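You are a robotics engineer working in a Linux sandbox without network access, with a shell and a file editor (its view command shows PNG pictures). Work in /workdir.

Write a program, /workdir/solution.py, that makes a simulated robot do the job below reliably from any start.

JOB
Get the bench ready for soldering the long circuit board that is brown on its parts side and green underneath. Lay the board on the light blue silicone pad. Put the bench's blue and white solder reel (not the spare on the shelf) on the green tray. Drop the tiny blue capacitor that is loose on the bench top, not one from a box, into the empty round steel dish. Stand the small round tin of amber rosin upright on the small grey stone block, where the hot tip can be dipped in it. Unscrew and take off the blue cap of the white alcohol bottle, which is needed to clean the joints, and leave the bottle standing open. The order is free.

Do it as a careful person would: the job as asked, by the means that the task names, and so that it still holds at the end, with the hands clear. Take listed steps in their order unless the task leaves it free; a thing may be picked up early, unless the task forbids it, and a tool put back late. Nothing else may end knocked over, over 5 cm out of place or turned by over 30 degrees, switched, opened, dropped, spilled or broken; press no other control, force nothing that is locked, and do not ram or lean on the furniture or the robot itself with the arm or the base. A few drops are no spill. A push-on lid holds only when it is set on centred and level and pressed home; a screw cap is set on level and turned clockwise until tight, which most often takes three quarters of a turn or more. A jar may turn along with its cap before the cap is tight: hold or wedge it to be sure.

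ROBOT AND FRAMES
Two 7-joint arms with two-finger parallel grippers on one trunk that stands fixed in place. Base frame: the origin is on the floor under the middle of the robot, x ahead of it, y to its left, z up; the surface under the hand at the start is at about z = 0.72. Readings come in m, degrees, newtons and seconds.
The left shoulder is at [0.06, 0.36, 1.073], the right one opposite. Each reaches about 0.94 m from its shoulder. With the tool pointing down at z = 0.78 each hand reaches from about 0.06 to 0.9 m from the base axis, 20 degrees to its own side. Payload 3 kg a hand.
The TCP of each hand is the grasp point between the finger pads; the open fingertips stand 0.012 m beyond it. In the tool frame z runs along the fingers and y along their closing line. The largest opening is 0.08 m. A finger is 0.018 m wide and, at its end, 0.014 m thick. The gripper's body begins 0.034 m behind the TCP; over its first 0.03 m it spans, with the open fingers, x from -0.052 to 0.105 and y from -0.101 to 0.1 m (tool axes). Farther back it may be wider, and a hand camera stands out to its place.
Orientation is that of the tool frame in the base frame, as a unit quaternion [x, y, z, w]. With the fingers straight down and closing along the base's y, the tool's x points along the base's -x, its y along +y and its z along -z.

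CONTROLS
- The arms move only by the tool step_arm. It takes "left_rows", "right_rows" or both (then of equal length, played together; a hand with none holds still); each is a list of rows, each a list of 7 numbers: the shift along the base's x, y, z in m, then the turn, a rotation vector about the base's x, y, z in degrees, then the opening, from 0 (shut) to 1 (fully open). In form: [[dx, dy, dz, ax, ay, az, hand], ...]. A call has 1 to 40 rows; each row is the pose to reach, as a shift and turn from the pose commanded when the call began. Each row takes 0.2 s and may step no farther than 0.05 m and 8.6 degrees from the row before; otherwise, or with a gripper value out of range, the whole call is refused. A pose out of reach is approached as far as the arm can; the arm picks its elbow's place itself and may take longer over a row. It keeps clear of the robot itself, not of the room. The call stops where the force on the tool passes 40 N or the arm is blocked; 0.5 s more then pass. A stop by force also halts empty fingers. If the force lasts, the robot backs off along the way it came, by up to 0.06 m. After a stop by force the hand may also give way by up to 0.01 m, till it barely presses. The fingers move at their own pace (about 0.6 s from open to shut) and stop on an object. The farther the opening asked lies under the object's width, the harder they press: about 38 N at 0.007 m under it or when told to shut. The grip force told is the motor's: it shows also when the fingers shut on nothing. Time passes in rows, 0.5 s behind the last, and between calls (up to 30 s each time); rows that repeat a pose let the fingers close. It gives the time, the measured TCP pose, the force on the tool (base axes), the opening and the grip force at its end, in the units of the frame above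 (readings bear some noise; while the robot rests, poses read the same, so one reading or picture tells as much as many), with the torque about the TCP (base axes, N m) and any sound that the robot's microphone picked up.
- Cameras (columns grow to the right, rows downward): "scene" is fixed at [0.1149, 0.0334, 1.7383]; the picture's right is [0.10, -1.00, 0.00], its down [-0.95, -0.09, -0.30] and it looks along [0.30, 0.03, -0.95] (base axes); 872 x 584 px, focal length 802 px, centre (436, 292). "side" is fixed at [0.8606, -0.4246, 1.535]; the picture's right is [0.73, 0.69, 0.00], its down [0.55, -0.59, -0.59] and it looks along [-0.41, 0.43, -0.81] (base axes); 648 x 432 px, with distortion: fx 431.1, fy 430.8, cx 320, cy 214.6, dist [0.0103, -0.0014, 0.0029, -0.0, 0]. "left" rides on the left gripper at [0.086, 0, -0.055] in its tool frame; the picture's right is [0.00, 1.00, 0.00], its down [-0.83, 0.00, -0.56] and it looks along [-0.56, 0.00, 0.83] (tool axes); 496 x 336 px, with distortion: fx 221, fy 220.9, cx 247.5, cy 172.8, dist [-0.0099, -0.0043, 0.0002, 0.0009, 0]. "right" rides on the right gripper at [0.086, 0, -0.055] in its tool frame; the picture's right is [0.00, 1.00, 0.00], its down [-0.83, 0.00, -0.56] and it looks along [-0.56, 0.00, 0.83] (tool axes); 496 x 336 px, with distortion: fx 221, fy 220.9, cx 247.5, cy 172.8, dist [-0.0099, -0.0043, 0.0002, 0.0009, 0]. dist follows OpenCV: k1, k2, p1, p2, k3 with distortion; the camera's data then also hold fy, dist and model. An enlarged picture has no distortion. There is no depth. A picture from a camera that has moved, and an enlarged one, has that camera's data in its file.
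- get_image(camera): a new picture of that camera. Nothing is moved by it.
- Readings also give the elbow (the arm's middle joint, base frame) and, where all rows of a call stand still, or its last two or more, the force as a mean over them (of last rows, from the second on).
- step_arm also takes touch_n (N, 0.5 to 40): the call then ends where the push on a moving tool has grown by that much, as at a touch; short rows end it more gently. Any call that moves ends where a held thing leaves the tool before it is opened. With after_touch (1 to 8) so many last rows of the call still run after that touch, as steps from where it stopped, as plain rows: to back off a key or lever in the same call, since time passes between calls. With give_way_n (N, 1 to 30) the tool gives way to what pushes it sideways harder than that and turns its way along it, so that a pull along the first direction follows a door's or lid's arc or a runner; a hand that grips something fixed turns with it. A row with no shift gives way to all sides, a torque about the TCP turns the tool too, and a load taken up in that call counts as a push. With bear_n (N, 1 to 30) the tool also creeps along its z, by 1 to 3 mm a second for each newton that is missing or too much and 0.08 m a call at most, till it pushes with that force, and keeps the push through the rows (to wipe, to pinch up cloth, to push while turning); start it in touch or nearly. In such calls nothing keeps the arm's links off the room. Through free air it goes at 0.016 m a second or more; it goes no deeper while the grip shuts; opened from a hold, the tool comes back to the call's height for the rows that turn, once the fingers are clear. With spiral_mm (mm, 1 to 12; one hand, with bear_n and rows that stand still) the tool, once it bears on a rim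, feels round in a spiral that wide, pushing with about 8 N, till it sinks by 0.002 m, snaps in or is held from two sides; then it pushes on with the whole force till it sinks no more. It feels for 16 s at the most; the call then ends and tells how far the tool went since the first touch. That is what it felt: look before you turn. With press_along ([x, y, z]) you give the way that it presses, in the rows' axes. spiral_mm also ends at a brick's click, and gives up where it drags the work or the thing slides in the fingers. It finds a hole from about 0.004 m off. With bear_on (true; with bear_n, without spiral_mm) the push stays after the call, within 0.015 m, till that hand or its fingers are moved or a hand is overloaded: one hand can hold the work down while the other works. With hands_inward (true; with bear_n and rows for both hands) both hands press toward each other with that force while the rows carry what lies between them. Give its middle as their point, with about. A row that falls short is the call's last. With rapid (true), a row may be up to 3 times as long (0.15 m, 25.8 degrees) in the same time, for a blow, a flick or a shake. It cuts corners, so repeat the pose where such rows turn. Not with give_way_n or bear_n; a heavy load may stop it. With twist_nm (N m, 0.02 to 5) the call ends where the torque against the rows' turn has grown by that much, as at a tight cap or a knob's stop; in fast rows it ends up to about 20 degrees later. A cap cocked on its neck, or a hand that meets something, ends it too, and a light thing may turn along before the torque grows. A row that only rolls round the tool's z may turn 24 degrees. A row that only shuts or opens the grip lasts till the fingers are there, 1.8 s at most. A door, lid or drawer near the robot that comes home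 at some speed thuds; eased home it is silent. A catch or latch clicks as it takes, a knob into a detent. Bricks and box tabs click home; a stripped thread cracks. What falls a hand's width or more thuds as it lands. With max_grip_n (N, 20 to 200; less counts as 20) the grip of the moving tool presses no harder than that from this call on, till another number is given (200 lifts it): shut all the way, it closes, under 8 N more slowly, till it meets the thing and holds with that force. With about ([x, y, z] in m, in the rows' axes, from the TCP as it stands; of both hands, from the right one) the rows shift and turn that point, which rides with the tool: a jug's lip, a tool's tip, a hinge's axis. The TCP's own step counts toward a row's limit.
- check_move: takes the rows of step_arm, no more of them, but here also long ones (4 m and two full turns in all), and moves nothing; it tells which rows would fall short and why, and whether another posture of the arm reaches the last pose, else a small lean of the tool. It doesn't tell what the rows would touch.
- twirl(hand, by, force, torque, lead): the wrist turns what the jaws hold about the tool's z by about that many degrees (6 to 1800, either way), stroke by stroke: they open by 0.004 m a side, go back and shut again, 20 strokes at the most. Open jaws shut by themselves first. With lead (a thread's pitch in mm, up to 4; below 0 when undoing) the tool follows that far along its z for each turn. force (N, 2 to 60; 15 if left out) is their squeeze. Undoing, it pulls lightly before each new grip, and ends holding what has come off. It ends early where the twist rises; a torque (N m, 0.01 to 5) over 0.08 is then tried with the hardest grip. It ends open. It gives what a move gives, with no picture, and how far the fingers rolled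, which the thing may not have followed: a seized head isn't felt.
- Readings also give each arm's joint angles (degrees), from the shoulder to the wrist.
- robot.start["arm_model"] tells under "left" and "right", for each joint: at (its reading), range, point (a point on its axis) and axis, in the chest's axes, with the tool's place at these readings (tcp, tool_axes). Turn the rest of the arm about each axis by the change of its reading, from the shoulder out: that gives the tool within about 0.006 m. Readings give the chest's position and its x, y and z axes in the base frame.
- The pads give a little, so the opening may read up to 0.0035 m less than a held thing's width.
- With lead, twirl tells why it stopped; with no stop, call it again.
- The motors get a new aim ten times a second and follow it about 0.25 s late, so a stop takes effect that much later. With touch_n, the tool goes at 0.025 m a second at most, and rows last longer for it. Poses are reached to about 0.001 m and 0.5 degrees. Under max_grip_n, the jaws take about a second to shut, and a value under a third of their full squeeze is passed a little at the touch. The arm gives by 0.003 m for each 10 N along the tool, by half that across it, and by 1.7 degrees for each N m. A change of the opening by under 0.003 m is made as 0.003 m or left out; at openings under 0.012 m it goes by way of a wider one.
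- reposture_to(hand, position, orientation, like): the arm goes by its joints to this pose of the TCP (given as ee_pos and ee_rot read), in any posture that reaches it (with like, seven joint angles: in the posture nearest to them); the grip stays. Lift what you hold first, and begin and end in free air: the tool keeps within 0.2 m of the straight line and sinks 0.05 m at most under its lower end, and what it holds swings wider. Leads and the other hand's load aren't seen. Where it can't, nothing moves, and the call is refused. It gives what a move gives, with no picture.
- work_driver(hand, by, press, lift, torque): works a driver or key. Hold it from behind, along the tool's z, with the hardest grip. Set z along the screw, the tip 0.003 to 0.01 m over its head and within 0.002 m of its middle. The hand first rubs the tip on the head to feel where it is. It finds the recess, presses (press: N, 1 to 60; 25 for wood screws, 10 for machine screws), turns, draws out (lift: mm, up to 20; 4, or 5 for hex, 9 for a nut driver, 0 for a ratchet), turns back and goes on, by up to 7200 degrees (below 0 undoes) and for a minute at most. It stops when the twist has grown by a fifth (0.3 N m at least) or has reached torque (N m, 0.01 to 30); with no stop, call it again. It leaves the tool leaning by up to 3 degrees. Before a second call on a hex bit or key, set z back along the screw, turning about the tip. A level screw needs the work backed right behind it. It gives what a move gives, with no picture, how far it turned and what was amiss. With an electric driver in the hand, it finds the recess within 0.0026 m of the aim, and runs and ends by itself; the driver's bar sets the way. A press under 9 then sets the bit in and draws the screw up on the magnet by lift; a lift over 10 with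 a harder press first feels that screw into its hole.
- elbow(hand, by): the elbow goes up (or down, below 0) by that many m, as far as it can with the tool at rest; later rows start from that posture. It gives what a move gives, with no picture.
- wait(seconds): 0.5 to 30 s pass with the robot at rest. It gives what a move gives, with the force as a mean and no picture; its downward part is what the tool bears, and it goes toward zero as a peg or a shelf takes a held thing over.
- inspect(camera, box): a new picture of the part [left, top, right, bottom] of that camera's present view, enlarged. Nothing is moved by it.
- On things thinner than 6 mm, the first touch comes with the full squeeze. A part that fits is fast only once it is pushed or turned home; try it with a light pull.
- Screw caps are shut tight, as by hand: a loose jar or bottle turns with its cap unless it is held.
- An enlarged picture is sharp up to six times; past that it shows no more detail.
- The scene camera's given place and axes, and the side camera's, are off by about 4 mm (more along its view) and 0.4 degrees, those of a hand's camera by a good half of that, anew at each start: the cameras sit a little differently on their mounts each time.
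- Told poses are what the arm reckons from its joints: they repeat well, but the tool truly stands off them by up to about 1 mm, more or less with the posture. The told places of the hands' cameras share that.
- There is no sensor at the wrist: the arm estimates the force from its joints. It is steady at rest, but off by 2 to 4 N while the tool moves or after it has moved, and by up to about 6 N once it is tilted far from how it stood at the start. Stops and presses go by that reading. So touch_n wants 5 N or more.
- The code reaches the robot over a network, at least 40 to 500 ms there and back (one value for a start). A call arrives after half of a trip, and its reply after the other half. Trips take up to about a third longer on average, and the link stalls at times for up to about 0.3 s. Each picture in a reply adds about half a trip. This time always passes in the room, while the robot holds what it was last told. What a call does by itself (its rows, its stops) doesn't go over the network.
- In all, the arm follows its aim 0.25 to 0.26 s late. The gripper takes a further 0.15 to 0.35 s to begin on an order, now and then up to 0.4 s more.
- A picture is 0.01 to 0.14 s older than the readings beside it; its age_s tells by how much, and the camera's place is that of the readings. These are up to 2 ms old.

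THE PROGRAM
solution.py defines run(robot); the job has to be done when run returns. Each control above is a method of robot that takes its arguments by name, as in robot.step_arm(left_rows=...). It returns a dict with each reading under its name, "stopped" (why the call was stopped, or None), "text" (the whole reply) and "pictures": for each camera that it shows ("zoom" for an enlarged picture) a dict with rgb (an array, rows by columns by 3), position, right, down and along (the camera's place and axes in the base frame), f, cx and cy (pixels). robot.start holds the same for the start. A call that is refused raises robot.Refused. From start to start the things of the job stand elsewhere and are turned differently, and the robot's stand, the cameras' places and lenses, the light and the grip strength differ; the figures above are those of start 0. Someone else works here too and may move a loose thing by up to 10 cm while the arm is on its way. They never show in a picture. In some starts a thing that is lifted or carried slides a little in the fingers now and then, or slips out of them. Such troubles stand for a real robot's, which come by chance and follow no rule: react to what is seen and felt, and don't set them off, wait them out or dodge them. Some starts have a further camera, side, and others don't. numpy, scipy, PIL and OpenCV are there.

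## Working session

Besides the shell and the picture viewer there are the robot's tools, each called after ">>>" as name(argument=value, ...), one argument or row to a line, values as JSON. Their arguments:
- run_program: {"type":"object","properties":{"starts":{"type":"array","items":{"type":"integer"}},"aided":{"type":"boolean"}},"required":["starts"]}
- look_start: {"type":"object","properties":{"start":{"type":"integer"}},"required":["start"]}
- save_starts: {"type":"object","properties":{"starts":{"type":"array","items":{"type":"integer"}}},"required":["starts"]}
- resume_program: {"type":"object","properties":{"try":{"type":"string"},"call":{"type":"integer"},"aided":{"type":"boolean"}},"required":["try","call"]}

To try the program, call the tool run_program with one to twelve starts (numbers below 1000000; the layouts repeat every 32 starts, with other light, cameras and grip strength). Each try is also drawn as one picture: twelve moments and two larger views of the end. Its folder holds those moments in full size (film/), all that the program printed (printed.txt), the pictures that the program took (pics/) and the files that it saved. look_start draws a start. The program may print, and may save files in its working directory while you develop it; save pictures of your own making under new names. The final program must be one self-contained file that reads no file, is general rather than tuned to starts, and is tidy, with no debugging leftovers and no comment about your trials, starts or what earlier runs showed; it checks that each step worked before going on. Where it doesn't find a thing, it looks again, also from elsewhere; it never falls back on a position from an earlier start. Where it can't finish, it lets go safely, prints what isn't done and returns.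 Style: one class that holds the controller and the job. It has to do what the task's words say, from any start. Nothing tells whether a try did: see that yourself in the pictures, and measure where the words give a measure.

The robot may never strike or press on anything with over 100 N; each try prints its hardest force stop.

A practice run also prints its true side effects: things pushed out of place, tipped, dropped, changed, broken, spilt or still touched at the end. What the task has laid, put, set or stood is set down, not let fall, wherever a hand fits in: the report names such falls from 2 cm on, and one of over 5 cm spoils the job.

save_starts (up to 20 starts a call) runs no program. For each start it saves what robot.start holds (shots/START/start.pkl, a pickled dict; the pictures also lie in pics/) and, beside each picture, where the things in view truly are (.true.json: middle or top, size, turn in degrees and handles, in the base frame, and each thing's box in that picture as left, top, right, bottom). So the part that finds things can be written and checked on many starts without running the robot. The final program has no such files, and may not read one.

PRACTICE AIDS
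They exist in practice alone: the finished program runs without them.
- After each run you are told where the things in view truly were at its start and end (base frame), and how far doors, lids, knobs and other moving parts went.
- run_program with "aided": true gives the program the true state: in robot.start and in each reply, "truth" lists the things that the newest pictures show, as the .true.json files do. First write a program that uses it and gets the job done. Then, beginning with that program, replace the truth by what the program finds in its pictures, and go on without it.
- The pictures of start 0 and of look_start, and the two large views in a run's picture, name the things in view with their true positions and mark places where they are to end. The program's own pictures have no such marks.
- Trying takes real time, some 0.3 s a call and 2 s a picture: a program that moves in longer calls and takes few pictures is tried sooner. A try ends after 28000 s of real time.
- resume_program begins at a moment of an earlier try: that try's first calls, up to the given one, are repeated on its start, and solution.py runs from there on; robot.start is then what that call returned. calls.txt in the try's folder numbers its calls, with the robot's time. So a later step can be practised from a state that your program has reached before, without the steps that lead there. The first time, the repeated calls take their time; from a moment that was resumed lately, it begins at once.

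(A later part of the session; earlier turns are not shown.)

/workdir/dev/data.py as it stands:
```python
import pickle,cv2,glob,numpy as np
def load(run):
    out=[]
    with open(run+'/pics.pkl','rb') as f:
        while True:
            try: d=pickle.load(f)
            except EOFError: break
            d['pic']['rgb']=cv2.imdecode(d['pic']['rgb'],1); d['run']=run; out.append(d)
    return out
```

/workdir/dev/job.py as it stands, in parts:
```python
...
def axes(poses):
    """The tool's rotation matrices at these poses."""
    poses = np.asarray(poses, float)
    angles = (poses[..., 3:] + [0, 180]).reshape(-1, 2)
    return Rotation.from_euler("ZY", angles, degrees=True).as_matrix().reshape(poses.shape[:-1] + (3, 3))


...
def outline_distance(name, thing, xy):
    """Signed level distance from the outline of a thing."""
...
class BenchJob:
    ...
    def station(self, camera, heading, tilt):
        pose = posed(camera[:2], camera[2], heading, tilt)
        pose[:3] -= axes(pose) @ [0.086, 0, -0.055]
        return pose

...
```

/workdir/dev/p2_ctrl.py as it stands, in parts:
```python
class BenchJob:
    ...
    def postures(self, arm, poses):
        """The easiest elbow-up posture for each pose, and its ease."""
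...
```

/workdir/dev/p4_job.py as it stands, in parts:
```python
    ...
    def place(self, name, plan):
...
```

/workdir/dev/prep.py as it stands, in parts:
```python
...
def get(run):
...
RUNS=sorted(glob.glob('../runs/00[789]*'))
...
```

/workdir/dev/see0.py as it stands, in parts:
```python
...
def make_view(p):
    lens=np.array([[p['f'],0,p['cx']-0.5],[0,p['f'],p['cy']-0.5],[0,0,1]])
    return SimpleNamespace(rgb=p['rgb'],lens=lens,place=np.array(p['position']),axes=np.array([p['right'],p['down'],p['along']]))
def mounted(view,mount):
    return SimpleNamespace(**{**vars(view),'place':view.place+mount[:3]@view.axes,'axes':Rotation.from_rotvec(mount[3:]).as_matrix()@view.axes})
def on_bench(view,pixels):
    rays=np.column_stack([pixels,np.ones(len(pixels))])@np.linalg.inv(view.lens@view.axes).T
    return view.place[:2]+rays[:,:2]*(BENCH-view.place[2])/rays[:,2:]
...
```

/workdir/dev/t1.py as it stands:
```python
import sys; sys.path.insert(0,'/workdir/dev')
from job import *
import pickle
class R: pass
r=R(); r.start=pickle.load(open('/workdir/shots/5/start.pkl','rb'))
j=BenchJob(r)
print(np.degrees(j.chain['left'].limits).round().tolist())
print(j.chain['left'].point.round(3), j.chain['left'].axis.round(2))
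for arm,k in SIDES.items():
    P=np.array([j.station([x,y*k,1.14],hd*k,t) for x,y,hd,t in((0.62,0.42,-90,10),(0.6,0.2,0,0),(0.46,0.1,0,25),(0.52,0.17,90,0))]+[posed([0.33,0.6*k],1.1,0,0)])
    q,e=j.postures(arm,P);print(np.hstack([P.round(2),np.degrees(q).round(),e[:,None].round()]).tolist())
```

```bash
cd /workdir/dev; cat > see1.py <<'E'
from prep import *
COLOURS = {
    "wood": [(0.30, 0.75, -0.07, 0.10, -0.75, 0.6)],
    "green": [(-1.3, -0.2, 0.22, 1.0, -1.0, 0.3)],
    "light blue": [(-0.46, -0.11, -0.01, 0.14, -0.15, 0.9)],
    "brown": [(0.8, 2.3, -0.12, 0.42, -0.6, 0.6), (0.08, 0.9, -0.12, 0.04, 0.2, 0.9)],
    "label": [(-1.0, 0.14, -0.1, 0.5, -0.08, 0.9)],
    "cyan": [(-1.1, -0.25, 0.12, 0.6, -0.2, 0.9)],
    "steel": [(-0.1, 0.31, -0.08, 0.09, -1.6, 0.9)],
    "amber": [(0.55, 1.1, -0.02, 0.14, 0.2, 0.9), (0.68, 1.1, 0.0, 0.14, -0.15, 0.9)],
    "grey": [(-0.1, 0.2, -0.07, 0.07, -0.58, 0.26)],
    "navy": [(-1.6, -0.14, -0.3, 0.04, -1.5, 0.3)],
    "silver": [(-0.6, 0.16, -0.14, 0.07, -0.35, 0.9)],
    "blue": [(-1.3, -0.48, -0.14, 0.1, -0.3, 0.7)],
    "white": [(-0.14, 0.22, -0.08, 0.08, -0.1, 0.9)],
}
LOOKS = {
    "cap": (0.014, [0], [("blue", -1, -0.001), ("not blue", 0.002, 0.008)]),
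    "tray": (0.015, [0], [("green", -1, -0.003), ("not green", 0.004, 0.016)]),
    "pad": (0.008, [0], [("light blue", -1, -0.002), ("not light blue", 0.003, 0.012)]),
    "board": (0.003, [0], [("brown", -1, -0.001), ("not brown", 0.002, 0.012)]),
    "reel": (0.020, [0, -0.0135], [("label", -0.012, -0.002), ("not label", -1, -0.015), ("not label", 0.001, 0.008)]),
    "dish": (0.033, [0], [("steel", -1, -0.002), ("wood", 0.002, 0.012)]),
    "tin": (0.0235, [0, -0.0025], [("amber", -1, -0.005), ("not amber", -0.001, 0.006)]),
    "block": (0.014, [0], [("grey", -1, -0.002), ("wood", 0.003, 0.012)]),
    "capacitor": (0.0115, [0], [("silver", -1, -0.0015), ("navy", -0.001, 0.002), ("wood", 0.006, 0.014)]),
}
def colour(logs,name):
    red,green,blue=logs[...,0],logs[...,1],logs[...,2]
    tones=(red-blue,green-(red+blue)/2,np.maximum(np.maximum(red,green),blue))
    best=0
    for b in COLOURS[name.removeprefix('not ')]:
        inside=1
        for t,lo,hi,soft in zip(tones,b[::2],b[1::2],(0.12,0.05,0.2)):
            inside=np.minimum(inside,0.5+np.minimum(t-lo,hi-t)/soft)
        best=np.maximum(best,inside)
    return 1-best if name.startswith('not ') else best
def area(centre,half,cell):
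    n=np.ceil(np.broadcast_to(half,2)/cell).astype(int)
    return SimpleNamespace(origin=np.asarray(centre)-n*cell,cell=cell,shape=tuple(2*n+1))
def top_view(v,a,height):
    plane=np.column_stack([[0,a.cell,0],[a.cell,0,0],np.append(a.origin,BENCH+height)-v.place])
    pixel=(v.place[2]-BENCH-height)/v.lens[0,0]
    if not hasattr(v,'logs'):
        v.logs=np.log((v.rgb*v.gain+8)/138).astype('f4');v.clear=np.pad(np.ones((327,492),'u1'),2)
    H=v.lens@v.axes@plane;fl=cv2.WARP_INVERSE_MAP
    w=cv2.erode(cv2.warpPerspective(v.clear,H,a.shape[::-1],flags=fl),None)
    if not w.any(): return None,w,pixel
    im=cv2.GaussianBlur(v.logs,(0,0),max(0.6,0.45*a.cell/pixel))
    return cv2.warpPerspective(im,H,a.shape[::-1],flags=fl|1,borderMode=cv2.BORDER_REPLICATE),w,pixel
def match(name,views,a,foot,yaws,detail=False):
    height,rims,patches=LOOKS[name]
    maps=np.zeros((len(patches)+3,*a.shape),'f4')
    for v in views:
        top,w,pixel=top_view(v,a,foot+height)
        if top is None: continue
        x,y,ww,hh=cv2.boundingRect(w);part=np.s_[y:y+hh,x:x+ww];top=top[part];w=w[part]
        gx,gy=(cv2.Sobel(top,-1,*o,scale=max(1,pixel/a.cell)/8) for o in((0,1),(1,0)))
        xx,yy,xy=((p*q)@np.full(3,1/3,'f4') for p,q in((gx,gx),(gy,gy),(gx,gy)))
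        s=xx+yy+0.03**2
        maps[(slice(None),*part)]+=w*np.array([w,(xx-yy)/s,2*xy/s]+[colour(top,p[0]) for p in patches])
    maps=maps[1:]/np.maximum(maps[0],1)
    n=int((np.linalg.norm(SHAPES[name][0])+patches[-1][2])/a.cell)+1
    grid=np.moveaxis(np.mgrid[-n:n+1,-n:n+1],0,-1)*a.cell
    best=np.zeros(a.shape);byaw=np.zeros(a.shape);det=np.zeros((len(patches)+1,*a.shape))
    f=lambda m,k: cv2.filter2D(m,-1,k.astype('f4'),borderType=cv2.BORDER_CONSTANT)
    for yaw in yaws:
        d=outline_distance(name,SimpleNamespace(xy=0,yaw=yaw),grid)
        nx,ny=np.gradient(d/a.cell);rim=sum(np.exp(-((d-r)/a.cell/0.8)**2) for r in rims);rim/=rim.sum()
        parts=[f(maps[0],rim*(nx*nx-ny*ny))+f(maps[1],rim*2*nx*ny)]
        for m,(c,lo,hi) in zip(maps[2:],patches):
            k=(d>lo)&(d<hi);parts.append(f(m,k/k.sum()))
        s=np.prod(np.maximum(parts,0),0)
        up=s>best;best[up]=s[up];byaw[up]=yaw
        if detail: det[:,up]=np.array(parts)[:,up]
    return best,byaw,det
def find(name,views,centre,half,foot,K=4):
    hs=SHAPES[name][0];cell=np.clip(hs[-1]/8,0.0015,0.004);size=np.linalg.norm(hs)+0.016
    step=np.degrees(2*cell/np.linalg.norm(hs));rnd=len(hs)==1
    a=area(centre,half+size,cell)
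    s,yaw,_=match(name,views,a,foot,[0] if rnd else np.arange(0,180,step))
    pk=np.argwhere((s==ndimage.maximum_filter(s,int(2*hs[-1]/cell)))&(s>1e-4));pk=pk[np.argsort(-s[tuple(pk.T)])[:K]]
    out=[]
    for p in pk:
        b=area(a.origin+p*cell,size+cell,cell/3)
        s2,y2,det=match(name,views,b,foot,[0] if rnd else yaw[tuple(p)]+step*np.arange(-4,5)/4,True)
        q=np.unravel_index(s2.argmax(),s2.shape)
        out.append(SimpleNamespace(xy=b.origin+np.array(q)*b.cell,yaw=y2[q],foot=foot,score=s2[q],det=det[:,q[0],q[1]]))
    return sorted(out,key=lambda t:-t.score)
def fmt(c): return '%.2f[%s]'%(c.score,' '.join('%d'%(100*x) for x in c.det))
if __name__=='__main__':
    import time
    R={n:[] for n in LOOKS};names=sys.argv[1:] or LOOKS
    for run in RUNS[7:]:
        V=[v for v in get(run) if v.tag=='survey'];T=V[0].T;t0=time.time()
        for n in names:
            C=find(n,V,[0.62,0],np.array([0.4,0.58]),0.111 if n=='cap' else 0)
            good=[c for c in C if np.linalg.norm(c.xy-T[n].xy)<0.012];bad=[c for c in C if np.linalg.norm(c.xy-T[n].xy)>0.03]
            R[n].append('%s %-9s %s | %s'%(run[-3:],n,good and fmt(good[0])+' %.1f'%(1000*np.linalg.norm(good[0].xy-T[n].xy)),bad and fmt(bad[0])+str(bad[0].xy.round(2))))
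    print(time.time()-t0)
    for n in names: print('\n'.join(R[n]))
E
time python see1.py
```

```text
6.021573543548584
102 cap       0.87[89 97 99] 1.8 | 0.01[27 4 99][ 0.92 -0.26]
103 cap       0.82[87 99 93] 1.5 | 0.07[17 51 72][0.82 0.6 ]
105 cap       0.86[87 98 98] 1.1 | 0.14[27 87 60][0.85 0.62]
106 cap       0.78[80 98 97] 1.7 | 0.02[33 5 99][ 0.91 -0.28]
108 cap       0.76[79 97 99] 1.2 | 0.02[6 48 67][0.81 0.6 ]
109 cap       0.72[88 94 85] 1.5 | 0.04[12 56 64][0.86 0.59]
110 cap       0.80[83 97 98] 0.9 | 0.02[23 9 99][ 0.93 -0.27]
111 cap       0.89[91 98 98] 1.0 | 0.01[23 7 79][ 0.98 -0.24]
112 cap       0.74[80 95 96] 0.8 | 0.02[34 6 99][ 0.89 -0.28]
113 cap       0.24[50 79 60] 3.2 | 0.01[32 3 99][ 0.93 -0.25]
102 tray      0.73[75 96 99] 1.7 | 0.00[35 1 100][0.85 0.57]
103 tray      0.74[76 96 99] 1.7 | 0.00[42 0 97][0.94 0.47]
105 tray      0.72[73 97 99] 1.4 | 0.01[32 2 94][ 1.01 -0.28]
106 tray      0.74[75 97 99] 1.2 | 0.00[34 1 99][0.84 0.55]
108 tray      0.66[71 92 99] 2.2 | 0.00[34 1 100][0.87 0.44]
109 tray      0.71[76 93 99] 2.4 | 0.00[40 0 94][0.97 0.44]
110 tray      0.70[72 97 99] 1.7 | 0.00[35 1 100][0.84 0.55]
111 tray      0.64[74 86 100] 1.9 | 0.00[32 0 73][1.01 0.55]
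112 tray      0.68[73 92 99] 1.7 | 0.00[36 1 100][0.88 0.51]
113 tray      0.73[75 97 100] 1.3 | 0.00[37 1 99][0.84 0.59]
102 pad       0.89[90 97 100] 0.6 | 0.04[42 9 99][0.88 0.46]
103 pad       0.91[92 98 100] 0.3 | 0.05[35 14 96][0.67 0.57]
105 pad       0.86[86 99 99] 2.5 | 0.03[41 6 99][ 1.04 -0.29]
106 pad       0.90[90 99 99] 1.2 | 0.07[46 14 99][0.87 0.44]
108 pad       0.85[85 98 99] 1.9 | 0.05[41 11 99][0.9  0.33]
109 pad       0.91[91 99 99] 1.4 | 0.04[39 10 100][ 1.01 -0.32]
110 pad       0.89[90 98 100] 1.9 | 0.03[43 7 99][0.88 0.45]
111 pad       0.93[93 99 100] 0.5 | 0.02[38 5 100][1.   0.45]
112 pad       0.92[92 99 99] 1.3 | 0.05[43 10 99][0.89 0.4 ]
113 pad       0.91[91 99 99] 0.6 | 0.09[45 19 99][0.87 0.48]
102 board     0.49[69 72 98] 0.4 | 0.21[48 46 93][ 0.84 -0.39]
103 board     0.45[71 69 90] 1.1 | 0.15[40 43 85][0.86 0.45]
105 board     0.49[67 75 96] 1.0 | 0.17[43 46 81][0.89 0.45]
106 board     0.48[70 83 81] 2.6 | 0.12[41 31 89][ 0.89 -0.09]
108 board     0.52[74 71 96] 0.0 | 0.14[29 74 62][ 0.8  -0.55]
109 board     0.49[72 69 96] 0.9 | 0.13[33 48 77][ 0.89 -0.19]
110 board     0.51[65 82 94] 1.9 | 0.18[41 56 75][ 0.9  -0.08]
111 board     0.50[69 74 97] 0.8 | 0.18[49 37 94][ 0.95 -0.4 ]
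112 board     0.52[73 72 97] 0.3 | 0.12[40 35 83][0.81 0.49]
113 board     0.50[74 79 83] 0.7 | 0.17[46 38 94][ 0.88 -0.38]
102 reel      0.94[96 100 100 97] 1.9 | 0.05[35 45 36 89][0.38 0.38]
103 reel      0.87[91 99 100 94] 1.2 | 0.05[25 40 60 84][ 0.88 -0.57]
105 reel      0.88[92 99 100 95] 1.3 | 0.06[23 41 71 88][0.22 0.47]
106 reel      0.90[94 99 100 95] 1.1 | 0.04[22 27 99 71][0.83 0.08]
108 reel      0.94[96 100 100 97] 1.9 | 0.07[20 71 88 52][ 1.03 -0.47]
109 reel      0.93[96 100 100 96] 1.6 | 0.04[27 56 34 82][0.44 0.32]
110 reel      0.94[97 100 100 96] 1.2 | 0.06[25 67 41 80][0.22 0.47]
111 reel      0.86[96 92 100 96] 0.6 | 0.05[25 38 65 80][0.75 0.55]
112 reel      0.89[94 99 99 94] 2.2 | 0.05[30 50 35 87][0.24 0.5 ]
113 reel      0.91[95 99 100 96] 1.7 | 0.05[26 49 58 71][ 0.55 -0.04]
102 dish      0.44[62 93 75] 3.5 | 0.11[30 81 44][ 0.9  -0.45]
103 dish      0.62[72 96 88] 2.4 | 0.12[25 49 90][ 0.53 -0.14]
105 dish      0.61[66 95 95] 0.7 | 0.10[24 52 75][0.41 0.01]
106 dish      0.62[74 85 98] 1.2 | 0.10[26 96 39][ 0.93 -0.29]
108 dish      0.59[65 93 95] 1.4 | 0.10[26 89 42][ 0.83 -0.4 ]
109 dish      0.60[72 93 88] 2.4 | 0.13[26 55 92][ 0.55 -0.09]
110 dish      0.57[62 96 93] 0.0 | 0.10[24 61 64][0.37 0.02]
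111 dish      0.64[74 96 88] 2.1 | 0.12[26 48 91][ 0.65 -0.18]
112 dish      0.71[78 94 95] 0.9 | 0.13[32 70 57][0.99 0.29]
113 dish      0.56[68 96 84] 1.1 | 0.10[29 98 33][ 0.94 -0.25]
102 tin       0.13[77 17 100] 2.4 | 0.05[18 33 81][ 0.82 -0.27]
103 tin       0.59[79 73 100] 0.8 | 0.06[20 29 96][1.03 0.5 ]
105 tin       0.65[68 96 98] 2.7 | 0.04[13 32 82][0.43 0.15]
106 tin       0.63[66 96 99] 1.3 | 0.03[21 13 96][0.93 0.59]
108 tin       0.73[83 87 99] 0.7 | 0.05[18 27 89][0.98 0.47]
109 tin       0.66[69 95 99] 1.8 | 0.05[11 62 73][0.54 0.01]
110 tin       0.77[80 95 99] 1.3 | 0.06[19 36 91][0.95 0.59]
111 tin       0.69[70 99 97] 2.5 | 0.06[16 56 65][ 0.92 -0.28]
112 tin       0.80[83 96 100] 1.0 | 0.05[12 52 72][0.51 0.1 ]
113 tin       0.72[72 99 99] 0.8 | 0.05[13 52 76][0.35 0.12]
102 block     0.85[86 99 98] 1.1 | 0.09[32 92 28][0.92 0.58]
103 block     0.82[85 99 95] 0.7 | 0.06[27 80 29][0.97 0.35]
105 block     0.67[73 98 91] 2.9 | 0.11[39 51 54][ 0.95 -0.58]
106 block     0.81[88 98 92] 1.0 | 0.08[38 78 25][0.92 0.57]
108 block     0.78[83 99 93] 1.0 | 0.16[47 84 38][ 1.02 -0.34]
109 block     0.81[88 96 94] 0.4 | 0.10[25 69 56][ 0.53 -0.09]
110 block     0.71[79 95 94] 1.5 | 0.10[36 87 30][0.93 0.57]
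111 block     0.72[84 99 84] 1.6 | 0.09[26 86 37][0.91 0.54]
112 block     0.73[78 99 92] 2.0 | 0.06[21 77 38][0.4  0.28]
113 block     0.40[57 99 69] 2.5 | 0.09[32 91 30][0.91 0.6 ]
102 capacitor 0.09[68 99 15 79] 1.0 | 0.06[30 44 56 83][ 0.75 -0.36]
103 capacitor 0.18[82 100 21 99] 1.1 | 0.05[17 81 51 63][ 0.71 -0.57]
105 capacitor 0.13[64 89 24 96] 0.7 | 0.03[21 99 34 39][0.6  0.03]
106 capacitor 0.15[81 100 18 98] 1.4 | 0.04[25 30 64 81][ 0.76 -0.39]
108 capacitor 0.10[65 91 18 95] 0.5 | 0.04[27 28 58 82][ 0.65 -0.47]
109 capacitor 0.07[81 100 8 100] 1.5 | 0.06[33 35 57 82][ 0.71 -0.47]
110 capacitor 0.13[71 97 18 96] 1.1 | 0.05[29 36 61 82][ 0.77 -0.38]
111 capacitor 0.12[73 100 16 98] 0.0 | 0.05[25 37 63 80][ 0.85 -0.38]
112 capacitor 0.19[88 98 21 98] 1.1 | 0.05[32 32 57 81][ 0.71 -0.42]
113 capacitor 0.15[78 98 19 97] 0.5 | 0.05[26 39 56 82][ 0.79 -0.35]
real	1m2.934s
user	1m4.177s
sys	0m0.542s
```

```bash
cd /workdir/dev; cat > e2.py <<'E'
from see1 import *
R={}
for run in RUNS:
    V=get(run);done=set()
    for v in V:
        if not v.tag.startswith('sight'): continue
        n=v.tag[6:]
        if n=='bottle':
            n='cap'
            if v.T[n].foot<0.1 or v.axes[2,2]>-0.9: continue
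        if n=='pad' or n in done: continue
        done.add(n)
        t=v.T[n];foot=0.111 if n=='cap' else 0
        C=find(n,[v],t.xy+[.004,-.003],0.015,foot,1)
        m=np.load(run+'/mount_%s.npy'%v.arm)
        C0=find(n,[mounted(v,-m)],t.xy,0.015,foot,1)
        if not C: print('none',run,n);continue
        r=v.axes[0,:2]/np.linalg.norm(v.axes[0,:2]);B=np.array([r,[r[1],-r[0]]])
        R.setdefault(n,[]).append([C[0].score,*(B@(C[0].xy-t.xy)*1000),*(B@(C0[0].xy-t.xy)*1000),*C[0].det])
for n,x in R.items():
    x=np.array(x);print('%-9s'%n,len(x),'score',np.sort(x[:,0])[[0,1,len(x)//2]].round(2),'mean',x[:,1:3].mean(0).round(1),'sd',x[:,1:3].std(0).round(1),'max',np.abs(x[:,1:3]).max(0).round(1),'raw sd',x[:,3:5].std(0).round(1),'parts min',x[:,5:].min(0).round(2))
E
python e2.py
```

```text
reel      17 score [0.88 0.88 0.92] mean [-0.2 -1.5] sd [1.4 1.2] max [3.6 3.6] raw sd [1.9 2. ] parts min [0.93 0.93 1.   0.96]
tray      15 score [0.31 0.32 0.4 ] mean [ 0.3 -0.9] sd [1.5 2.7] max [5.1 5.3] raw sd [2.  2.9] parts min [0.44 0.63 0.79]
tin       17 score [0.37 0.54 0.79] mean [-0.2 -1.2] sd [0.8 2.3] max [1.5 9.8] raw sd [2.  1.9] parts min [0.76 0.44 0.95]
block     17 score [0.49 0.56 0.72] mean [-0.3 -1.6] sd [0.6 1.6] max [1.8 6.9] raw sd [1.8 1.5] parts min [0.64 0.9  0.75]
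capacitor 17 score [0.09 0.16 0.28] mean [-0.4 -1.3] sd [0.5 1. ] max [1.7 4. ] raw sd [1.8 1.3] parts min [0.64 0.36 0.29 0.93]
dish      16 score [0.35 0.38 0.56] mean [-0.5 -2.8] sd [1.1 2.6] max [ 3.7 10.1] raw sd [2.  3.1] parts min [0.56 0.5  0.84]
board     16 score [0.19 0.27 0.5 ] mean [-0.2  1. ] sd [1.2 4.5] max [ 2.6 17.9] raw sd [1.8 6.1] parts min [0.42 0.54 0.66]
cap       16 score [0.81 0.85 0.96] mean [-0.  -0.9] sd [0.6 1.7] max [1. 6.] raw sd [1.2 1.6] parts min [0.82 0.89 1.  ]
```

```bash
cd /workdir/dev; cat > e3.py <<'E'
from see1 import *
for run in RUNS:
    V=get(run);done=set();o={'left':[],'right':[]}
    for v in V:
        if not v.tag.startswith('sight'): continue
        n=v.tag[6:]
        if n=='bottle':
            n='cap'
            if v.T[n].foot<0.1 or v.axes[2,2]>-0.9: continue
        if n in('pad','tray','board') or n in done: continue
        done.add(n)
        t=v.T[n];foot=0.111 if n=='cap' else 0
        C=find(n,[v],t.xy+[.004,-.003],0.015,foot,1)
        r=v.axes[0,:2]/np.linalg.norm(v.axes[0,:2]);B=np.array([r,[r[1],-r[0]]]);e=B@(C[0].xy-t.xy)*1000
        o[v.arm].append('%s%s %.1f,%.1f'%(n[:4],'' if v.axes[2,2]>-.85 else '/',*e))
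    for a in o: print(run[-3:],a[0],(np.load(run+'/mount_%s.npy'%a)*1000).round().astype(int),' '.join(o[a]))
E
python e3.py
```

```text
t11 l [-1 -1  6 -1  1  1] reel 0.7,-0.3 cap/ -0.0,-0.4
t11 r [ 2  0  1 -3  1  0] tin/ -0.6,-0.4 bloc/ -0.5,-1.2 capa -0.4,-1.4 dish -0.8,-2.0
rt0 l [ 0 -1 -1  0  3  2] reel/ 0.3,0.1 capa/ -0.4,-1.4 dish/ 0.2,-5.6
rt0 r [ 4 -1 -3 -3  2  4] tin 0.4,-0.1 bloc -0.3,-1.2 cap/ 0.3,0.5
rt1 l [ 0 -4  8 11  2  2] reel -0.7,-3.6 capa -0.5,-4.0 dish -0.7,-7.3 cap/ 0.4,-3.6
rt1 r [ 4  1  4 -5  6  2] tin -0.5,0.7 bloc -0.3,-0.4
rt2 l [ 2 -4  2  2  2 -2] reel -1.8,0.2 capa -0.4,-1.4 dish -1.7,-1.6
rt2 r [ 0 -9  8 10  0  0] tin -1.3,-9.8 bloc/ -0.0,-6.9 cap/ -0.4,-6.0
rt3 l [ 1  2  2 -4  1  7] reel -1.9,-0.4 capa 0.0,0.0 dish 0.3,-0.2
rt3 r [ 1 -3 -1 -3  4  3] tin/ -0.3,-0.7 bloc/ 0.0,-0.2 cap/ 0.6,0.0
rt4 l [ 5 -2  5 -8 14 16] reel 3.6,-2.0
rt4 r [ 0  2 -2 -6  0  0] tin -1.5,-1.1 bloc -1.2,-0.2 capa -0.6,0.4 dish 0.0,-1.4 cap/ -1.0,0.5
rt5 l [ 3  0  1  1  3 -3] reel 0.4,-0.7 tin/ -0.3,-3.2 bloc/ -0.0,-2.5 capa/ -0.6,-1.7 dish/ -0.3,-2.8
rt5 r [ 0 -1  1  1 -5  1] cap/ -0.6,-1.6
102 l [ 3 -2 -2  0  1 -5] reel 0.5,-1.1 capa -0.0,-2.5
102 r [ 2 -2 -2 -1  1 -2] tin -0.3,-1.5 bloc 0.0,-2.6 cap/ 0.6,-0.8
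103 l [ 1  0  4  1 -2  2] capa -1.5,-1.0 dish -0.0,-1.4
103 r [ 4  0 -1  3  7  0] reel 1.7,0.6 tin 0.6,0.4 bloc 0.6,-1.4 cap/ 0.9,-0.8
105 l [ 1 -1  0  2 -2  8] capa -0.1,-1.1 dish -0.4,-1.6
105 r [-1 -2 -3  0  2 -3] reel -0.3,-3.1 tin -0.5,-0.9 bloc -0.4,-3.5 cap/ -1.0,-1.4
106 l [ 0 -2  1  5  0  2] cap/ 0.4,-0.4
106 r [ 4 -2 -3  1  2 -4] reel -1.7,-1.7 tin -0.3,-0.8 bloc -0.7,-1.8 capa -0.1,-1.1 dish 0.1,-0.3
108 l [-1 -1 -1 -8  3  5] reel 0.2,-1.8
108 r [ 1  2  3 -3  0  2] tin 1.3,0.2 bloc 0.5,-1.2 capa/ -0.2,-1.1 dish/ 1.3,-1.7 cap/ 0.9,1.1
109 l [ 2  1 -1 -1 -1 11] reel/ -1.3,-1.6
109 r [ 2  3  0 -4  1 -2] tin 1.1,-1.0 bloc -0.1,-0.2 capa/ -0.0,-0.5 dish/ -1.2,-4.5 cap/ -0.4,0.5
110 l [-1 -3 -3  6  1  1] reel -1.3,-3.5 capa -0.4,-2.7 dish -1.1,-2.5
110 r [ 1 -1 -3 -3  5  2] tin -0.3,-0.7 bloc -0.3,-1.0
111 l [-1  0  3  3 -6 -1] capa -1.7,-1.5 dish -3.7,-10.1
111 r [ 0  1  4  1 -3  2] reel/ -2.2,-1.5 tin/ -1.0,-0.9 bloc/ -1.8,-0.7 cap/ -1.0,-1.4
112 l [ 2  1  3 -2 -1  1] reel 0.0,-2.7 cap/ -0.0,-1.0
112 r [-2  1  4 -6  1  1] tin -0.3,0.2 bloc -1.0,-0.8 capa 0.0,0.0 dish 0.4,-1.3
113 l [ 2 -1  3 -1 -1  2] reel -0.1,-1.7 cap/ -0.4,-0.4
113 r [-2  0  2  3  1 -6] tin/ 0.9,-1.3 bloc/ -0.0,-1.0 capa 0.6,-0.4 dish -0.3,-1.3
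```

```bash
cd /workdir/dev; cat > e4.py <<'E'
from see1 import *
sift=cv2.SIFT_create(800,contrastThreshold=0.01)
for run in RUNS[2:4]+RUNS[7:11]:
    D=[d for d in load(run) if d['tag']=='survey'];o=[]
    for da,db in zip(D[::2],D[1::2]):
        a,b=make_view(da['pic']),make_view(db['pic'])
        ka,fa=sift.detectAndCompute(a.rgb,None);kb,fb=sift.detectAndCompute(b.rgb,None)
        m=cv2.BFMatcher(crossCheck=True).match(fa,fb)
        d=on_bench(a,np.array([ka[k.queryIdx].pt for k in m]))-on_bench(b,np.array([kb[k.trainIdx].pt for k in m]))
        d=d[np.linalg.norm(d,axis=1)<.01]
        o.append('%.1f,%.1f'%tuple(np.median(d,0)*1000))
    print(run[-3:],D[0]['pic']['age_s'],*o)
# mount from truth: fit with the things as targets
for run in RUNS[7:]:
  V=[v for v in get(run)]
  for arm in('left','right'):
    m0=np.load(run+'/mount_%s.npy'%arm);obs=[];done=set()
    for v in V:
        if v.arm!=arm: continue
        for n in('reel','tin','capacitor','cap','block','pad'):
            if v.tag=='survey' or (v.tag=='sight '+n and n not in done and n!='pad' and n!='cap'):
                if v.tag!='survey': done.add(n)
                t=v.T[n];foot=0.111 if n=='cap' else 0;X=np.r_[t.xy,.72+foot+LOOKS[n][0]];u=pix(v,X)
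                if (u>45).all() and (u<[451,286]).all():
                    C=find(n,[v],t.xy,0.008,foot,1)
                    if C and C[0].det[0]>0.6: obs.append((mounted(v,-m0),pix(v,np.r_[C[0].xy,X[2]]),X,n))
    def res(m): return np.concatenate([(pix(mounted(v,m),X)-u)*((X-v.place)@v.axes[2])/v.lens[0,0]/.0006 for v,u,X,n in obs]+[m/[.003,.003,.004,.005,.005,.005]])
    r=least_squares(res,m0,x_scale=.003);print(run[-3:],arm[0],len(obs),(r.x*1000).round(1),'diff',((m0-r.x)*1000).round(1),'rms %.2f'%(0.6*r.fun[:-6].std()))
    np.save(run+'/truemount_%s.npy'%arm,r.x)
E
python e4.py
```

```text
rt1 0.03 -0.0,0.0 0.1,-0.0 -0.0,0.2 0.0,-0.0
rt2 0.027 0.1,-0.0 0.8,-0.2 0.1,0.1 0.0,0.1
102 0.038 0.1,-0.1 0.1,0.0 0.1,-0.1 -0.0,0.1 -0.1,0.0 -0.0,0.0 0.0,0.1 0.1,-0.0
103 0.021 0.1,-0.0 0.1,0.0 -0.1,0.1 0.0,0.1 -0.2,0.0 -0.0,0.1 -0.1,0.1 0.1,0.2
105 0.024 0.2,0.0 -0.1,0.1 -0.1,-0.0 0.0,-0.1 0.2,0.4 0.1,0.0 -0.1,0.1 -0.2,0.1
106 0.046 -0.0,-0.0 -0.2,0.1 0.1,0.1 -0.2,-0.0 -0.1,-0.1 0.0,0.1 -0.1,0.0 0.1,0.1
102 l 11 [ 2.3  0.1 -3.2  0.2 -1.1 -1.5] diff [ 1.  -1.7  1.3 -0.   2.6 -3.3] rms 0.66
102 r 10 [ 2.8 -0.1 -1.1 -4.8  3.5 -5.8] diff [-0.9 -2.3 -0.7  3.7 -2.6  3.6] rms 0.77
103 l 8 [ 2.5  0.5  2.8  0.8 -1.1  3.1] diff [-1.3 -0.9  1.   0.5 -1.3 -1.4] rms 0.84
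103 r 13 [ 1.5 -0.1 -2.9  6.5  1.8 -3.7] diff [ 2.1  0.2  2.  -3.4  5.   3.9] rms 0.79
105 l 8 [ 1.7 -0.2 -0.8  2.1 -0.5  7.9] diff [-0.4 -1.   1.2 -0.2 -1.7 -0.1] rms 0.57
105 r 13 [-0.5  0.2 -6.3  0.9  1.9 -5.4] diff [-0.1 -2.2  3.6 -1.1  0.2  2.6] rms 0.74
106 l 7 [-0.3  0.8 -0.7  1.6 -2.2  3.4] diff [ 0.3 -2.5  1.8  2.9  2.1 -1.1] rms 0.97
106 r 15 [ 5.1 -0.7 -3.6 -0.8  1.8 -4.7] diff [-0.8 -1.4  0.8  1.6  0.2  1. ] rms 0.70
108 l 5 [-0.8 -0.8 -4.2 -4.3  5.2  5. ] diff [ 0.2  0.   2.7 -3.7 -2.6  0.1] rms 0.19
108 r 16 [ 0.5  2.5 -0.2 -0.4 -1.  -1.5] diff [ 0.7 -0.5  2.8 -2.1  0.9  3.5] rms 0.47
109 l 7 [ 2.9  3.3 -4.2 -1.6 -0.9  4.5] diff [-0.7 -2.4  3.5  0.9  0.3  6.5] rms 0.79
109 r 13 [ 1.1  3.5 -1.3 -3.9 -3.9 -0.4] diff [ 1.3 -0.7  1.2  0.4  4.5 -1.6] rms 0.83
110 l 12 [ 0.1  0.3 -6.1  3.2  2.8  2.7] diff [-0.7 -2.9  2.9  3.2 -2.3 -1.3] rms 0.87
110 r 12 [ 0.9  0.4 -4.6 -2.   6.1 -1.9] diff [ 0.1 -0.9  1.7 -1.2 -0.8  3.7] rms 0.40
111 l 7 [ 1.3  2.   1.7  0.3 -4.  -0.3] diff [-2.1 -1.6  1.   2.3 -1.6 -0.3] rms 0.40
111 r 12 [ 1.9  2.6  2.8 -1.1  2.5  1.6] diff [-2.1 -1.5  1.2  1.7 -5.4  0.6] rms 0.67
112 l 9 [ 0.5  1.8  1.9 -3.  -3.6  4. ] diff [ 1.2 -1.1  0.8  0.7  3.1 -2.6] rms 1.11
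112 r 13 [-0.8  1.   1.  -2.   2.7  2.3] diff [-0.7  0.1  3.3 -4.2 -1.6 -1. ] rms 0.64
113 l 7 [ 2.   1.1  1.1 -3.   0.1  4. ] diff [-0.5 -1.7  1.6  1.6 -0.7 -2.1] rms 0.45
113 r 8 [-2.9  1.2 -3.9  3.8 -0.5 -2.3] diff [ 0.9 -1.1  5.7 -1.2  1.2 -3.4] rms 0.40
```

```bash
cd /workdir/dev; cat > e5.py <<'E'
from see1 import *
N=('reel','tin','capacitor','cap','block','pad','dish');E=[]
for run in RUNS[7:]:
    V=get(run);obs=[];M0={a:np.load(run+'/mount_%s.npy'%a) for a in('left','right')}
    for v in V:
        if v.tag!='survey': continue
        for i,n in enumerate(N):
                t=v.T[n];foot=0.111 if n=='cap' else 0;X=np.r_[t.xy,.72+foot+LOOKS[n][0]];u=pix(v,X)
                if (u>0).all() and (u<[496,331]).all():
                    C=find(n,[v],t.xy,0.008,foot,1)
                    if C and C[0].det[0]>0.65: obs.append((mounted(v,-M0[v.arm]),pix(v,np.r_[C[0].xy,X[2]]),X,i))
    def res(p):
        m=p[:12].reshape(2,6);d=np.c_[p[12:].reshape(-1,2),np.zeros(len(N))]
        return np.concatenate([(pix(mounted(v,m[int(v.arm=='right')]),X+d[i])-u)/0.6 for v,u,X,i in obs]+[(m/[.002,.002,.003,.003,.003,.004]).ravel(),p[12:]/.05])
    r=least_squares(res,np.zeros(12+2*len(N)),x_scale=.003,loss='soft_l1');M=dict(left=r.x[:6],right=r.x[6:12]);done=set();o=[]
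    for v in V:
        n=v.tag[6:]
        if not v.tag.startswith('sight'): continue
        if n=='bottle':
            n='cap'
            if v.T[n].foot<0.1 or v.axes[2,2]>-0.9: continue
        if n in('pad','tray','board','dish') or n in done: continue
        done.add(n);t=v.T[n]
        C=find(n,[mounted(v,M[v.arm]-M0[v.arm])],t.xy,0.015,0.111 if n=='cap' else 0,1)
        q=v.axes[0,:2]/np.linalg.norm(v.axes[0,:2]);e=np.array([q,[q[1],-q[0]]])@(C[0].xy-t.xy)*1000;E.append(e)
        o.append('%s%s %.1f,%.1f'%(v.arm[0].upper(),n[:4],*e))
    print(run[-3:],len(obs),'survey err',np.abs(r.x[12:]).max().round(4),*o)
print(np.mean(E,0),np.std(E,0))
E
python e5.py
```

```text
102 22 survey err 0.002 Lreel 0.6,1.2 Rtin -0.3,-1.1 Rbloc 1.1,-2.0 Lcapa 0.0,0.0 Rcap 1.4,0.1
103 28 survey err 0.0019 Rreel 1.2,2.7 Rtin -0.6,2.3 Rbloc -0.0,0.0 Lcapa -1.0,-0.0 Rcap 0.0,1.2
105 29 survey err 0.0019 Rreel -0.6,-0.7 Rtin -1.2,0.0 Rbloc -0.5,-1.6 Lcapa 0.2,0.4 Rcap -1.2,0.0
106 20 survey err 0.0018 Rreel -1.8,0.5 Rtin 0.0,0.0 Rbloc -0.5,0.5 Rcapa -0.2,0.7 Lcap -0.1,2.0
108 32 survey err 0.0014 Lreel -0.4,-1.3 Rtin 0.8,-0.0 Rbloc 0.7,-0.2 Rcapa -0.5,-0.1 Rcap 0.6,1.9
109 28 survey err 0.0014 Lreel -1.6,-1.4 Rtin 0.6,-1.0 Rbloc 0.3,-1.0 Rcapa -0.0,-0.5 Rcap -0.0,-0.0
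110 27 survey err 0.0016 Lreel -1.2,-1.5 Rtin -0.8,-0.0 Rbloc -0.7,0.2 Lcapa -0.5,-0.9
111 25 survey err 0.0015 Rreel -1.4,-1.5 Rtin 0.0,0.0 Rbloc -0.5,0.5 Lcapa 0.6,-0.4 Rcap 0.0,-0.6
112 27 survey err 0.0016 Lreel -0.5,-1.8 Rtin 1.7,-1.7 Rbloc -0.4,-1.4 Rcapa 1.2,-0.7 Lcap -0.9,-0.2
113 20 survey err 0.002 Lreel 0.5,-2.0 Rtin 1.8,-0.4 Rbloc 0.7,-0.0 Rcapa 1.6,-0.1 Lcap 0.0,0.0
[-0.03490763 -0.20416003] [0.86054306 1.05983898]
```

```bash
cd /workdir/dev; cat > cov.py <<'E'
exec(open('t1.py').read().split('print')[0])
def cover(ST,z):
    X=np.stack(np.meshgrid(np.arange(1.0,.24,-.05),np.arange(.6,-.01,-.05),[z],indexing='ij'),-1)[:,:,0];c=0
    for k in(1,-1):
        for x,y,h,hd,t in ST:
            p=j.station([x,y*k,h],hd*k,t);o=(X-p[:3])@axes(p)-[.086,0,-.055];s=221/(o@[-.562,0,.827]);u=247+s*o[...,1];v=168+s*(o@[-.827,0,-.562])
            c=c+((u>10)&(u<486)&(v>10)&(v<205)&(s>0))
    return [''.join(map(str,r)) for r in c]
for ST in([(0.62,0.42,1.14,-90,10),(0.6,0.2,1.14,0,0),(0.46,0.1,1.14,0,25),(0.52,0.17,1.14,90,0)],[(0.6,0.38,1.2,-90,0),(0.64,0.24,1.2,0,5),(0.42,0.12,1.2,0,20),(0.52,0.2,1.2,75,5)]):
    for x,a,b in zip(np.arange(1.0,.24,-.05),cover(ST,.735),cover(ST,.845)): print('%.2f'%x,a,b)
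    print(j.postures('left',np.array([j.station([x,y,h],hd,t) for x,y,h,hd,t in ST]))[1].round())
E
python cov.py
```

```text
1.00 0112211111000 0000000000000
0.95 1233344333222 0001001100000
0.90 1233334433222 0001211100000
0.85 1233334443222 1113333222222
0.80 1233333443222 0113333312222
0.75 1233333443222 0113333322222
0.70 1233333343222 0013333321222
0.65 0233333333222 0003333321122
0.60 0233333333222 0003333321122
0.55 0133334443222 0002333332222
0.50 0133334443222 0002333332222
0.45 0133334443222 0002333332222
0.40 0133334443222 0002333332222
0.35 0133334443222 0002233322222
0.30 0133334443222 0001112210000
0.25 0112222221000 0001111110000
[59. 67. 69. 17.]
1.00 1112244443344 0000011011110
0.95 1112244444444 0000012211110
0.90 1112234444454 1111133343332
0.85 1112234444444 1111233344332
0.80 1122233444444 1111233334432
0.75 1122233444444 1111233334432
0.70 1122233344444 1111233333332
0.65 1222233344344 0112233333332
0.60 2333455556566 0001122222110
0.55 1222344444344 0012233443332
0.50 1222244443344 0012233443332
0.45 2222244443344 0022233443332
0.40 2222244443344 0012233343332
0.35 1222234443344 0012233333332
0.30 1222234433344 0112233333332
0.25 1222234433344 0111112211110
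[63. 46. 63. 38.]
```

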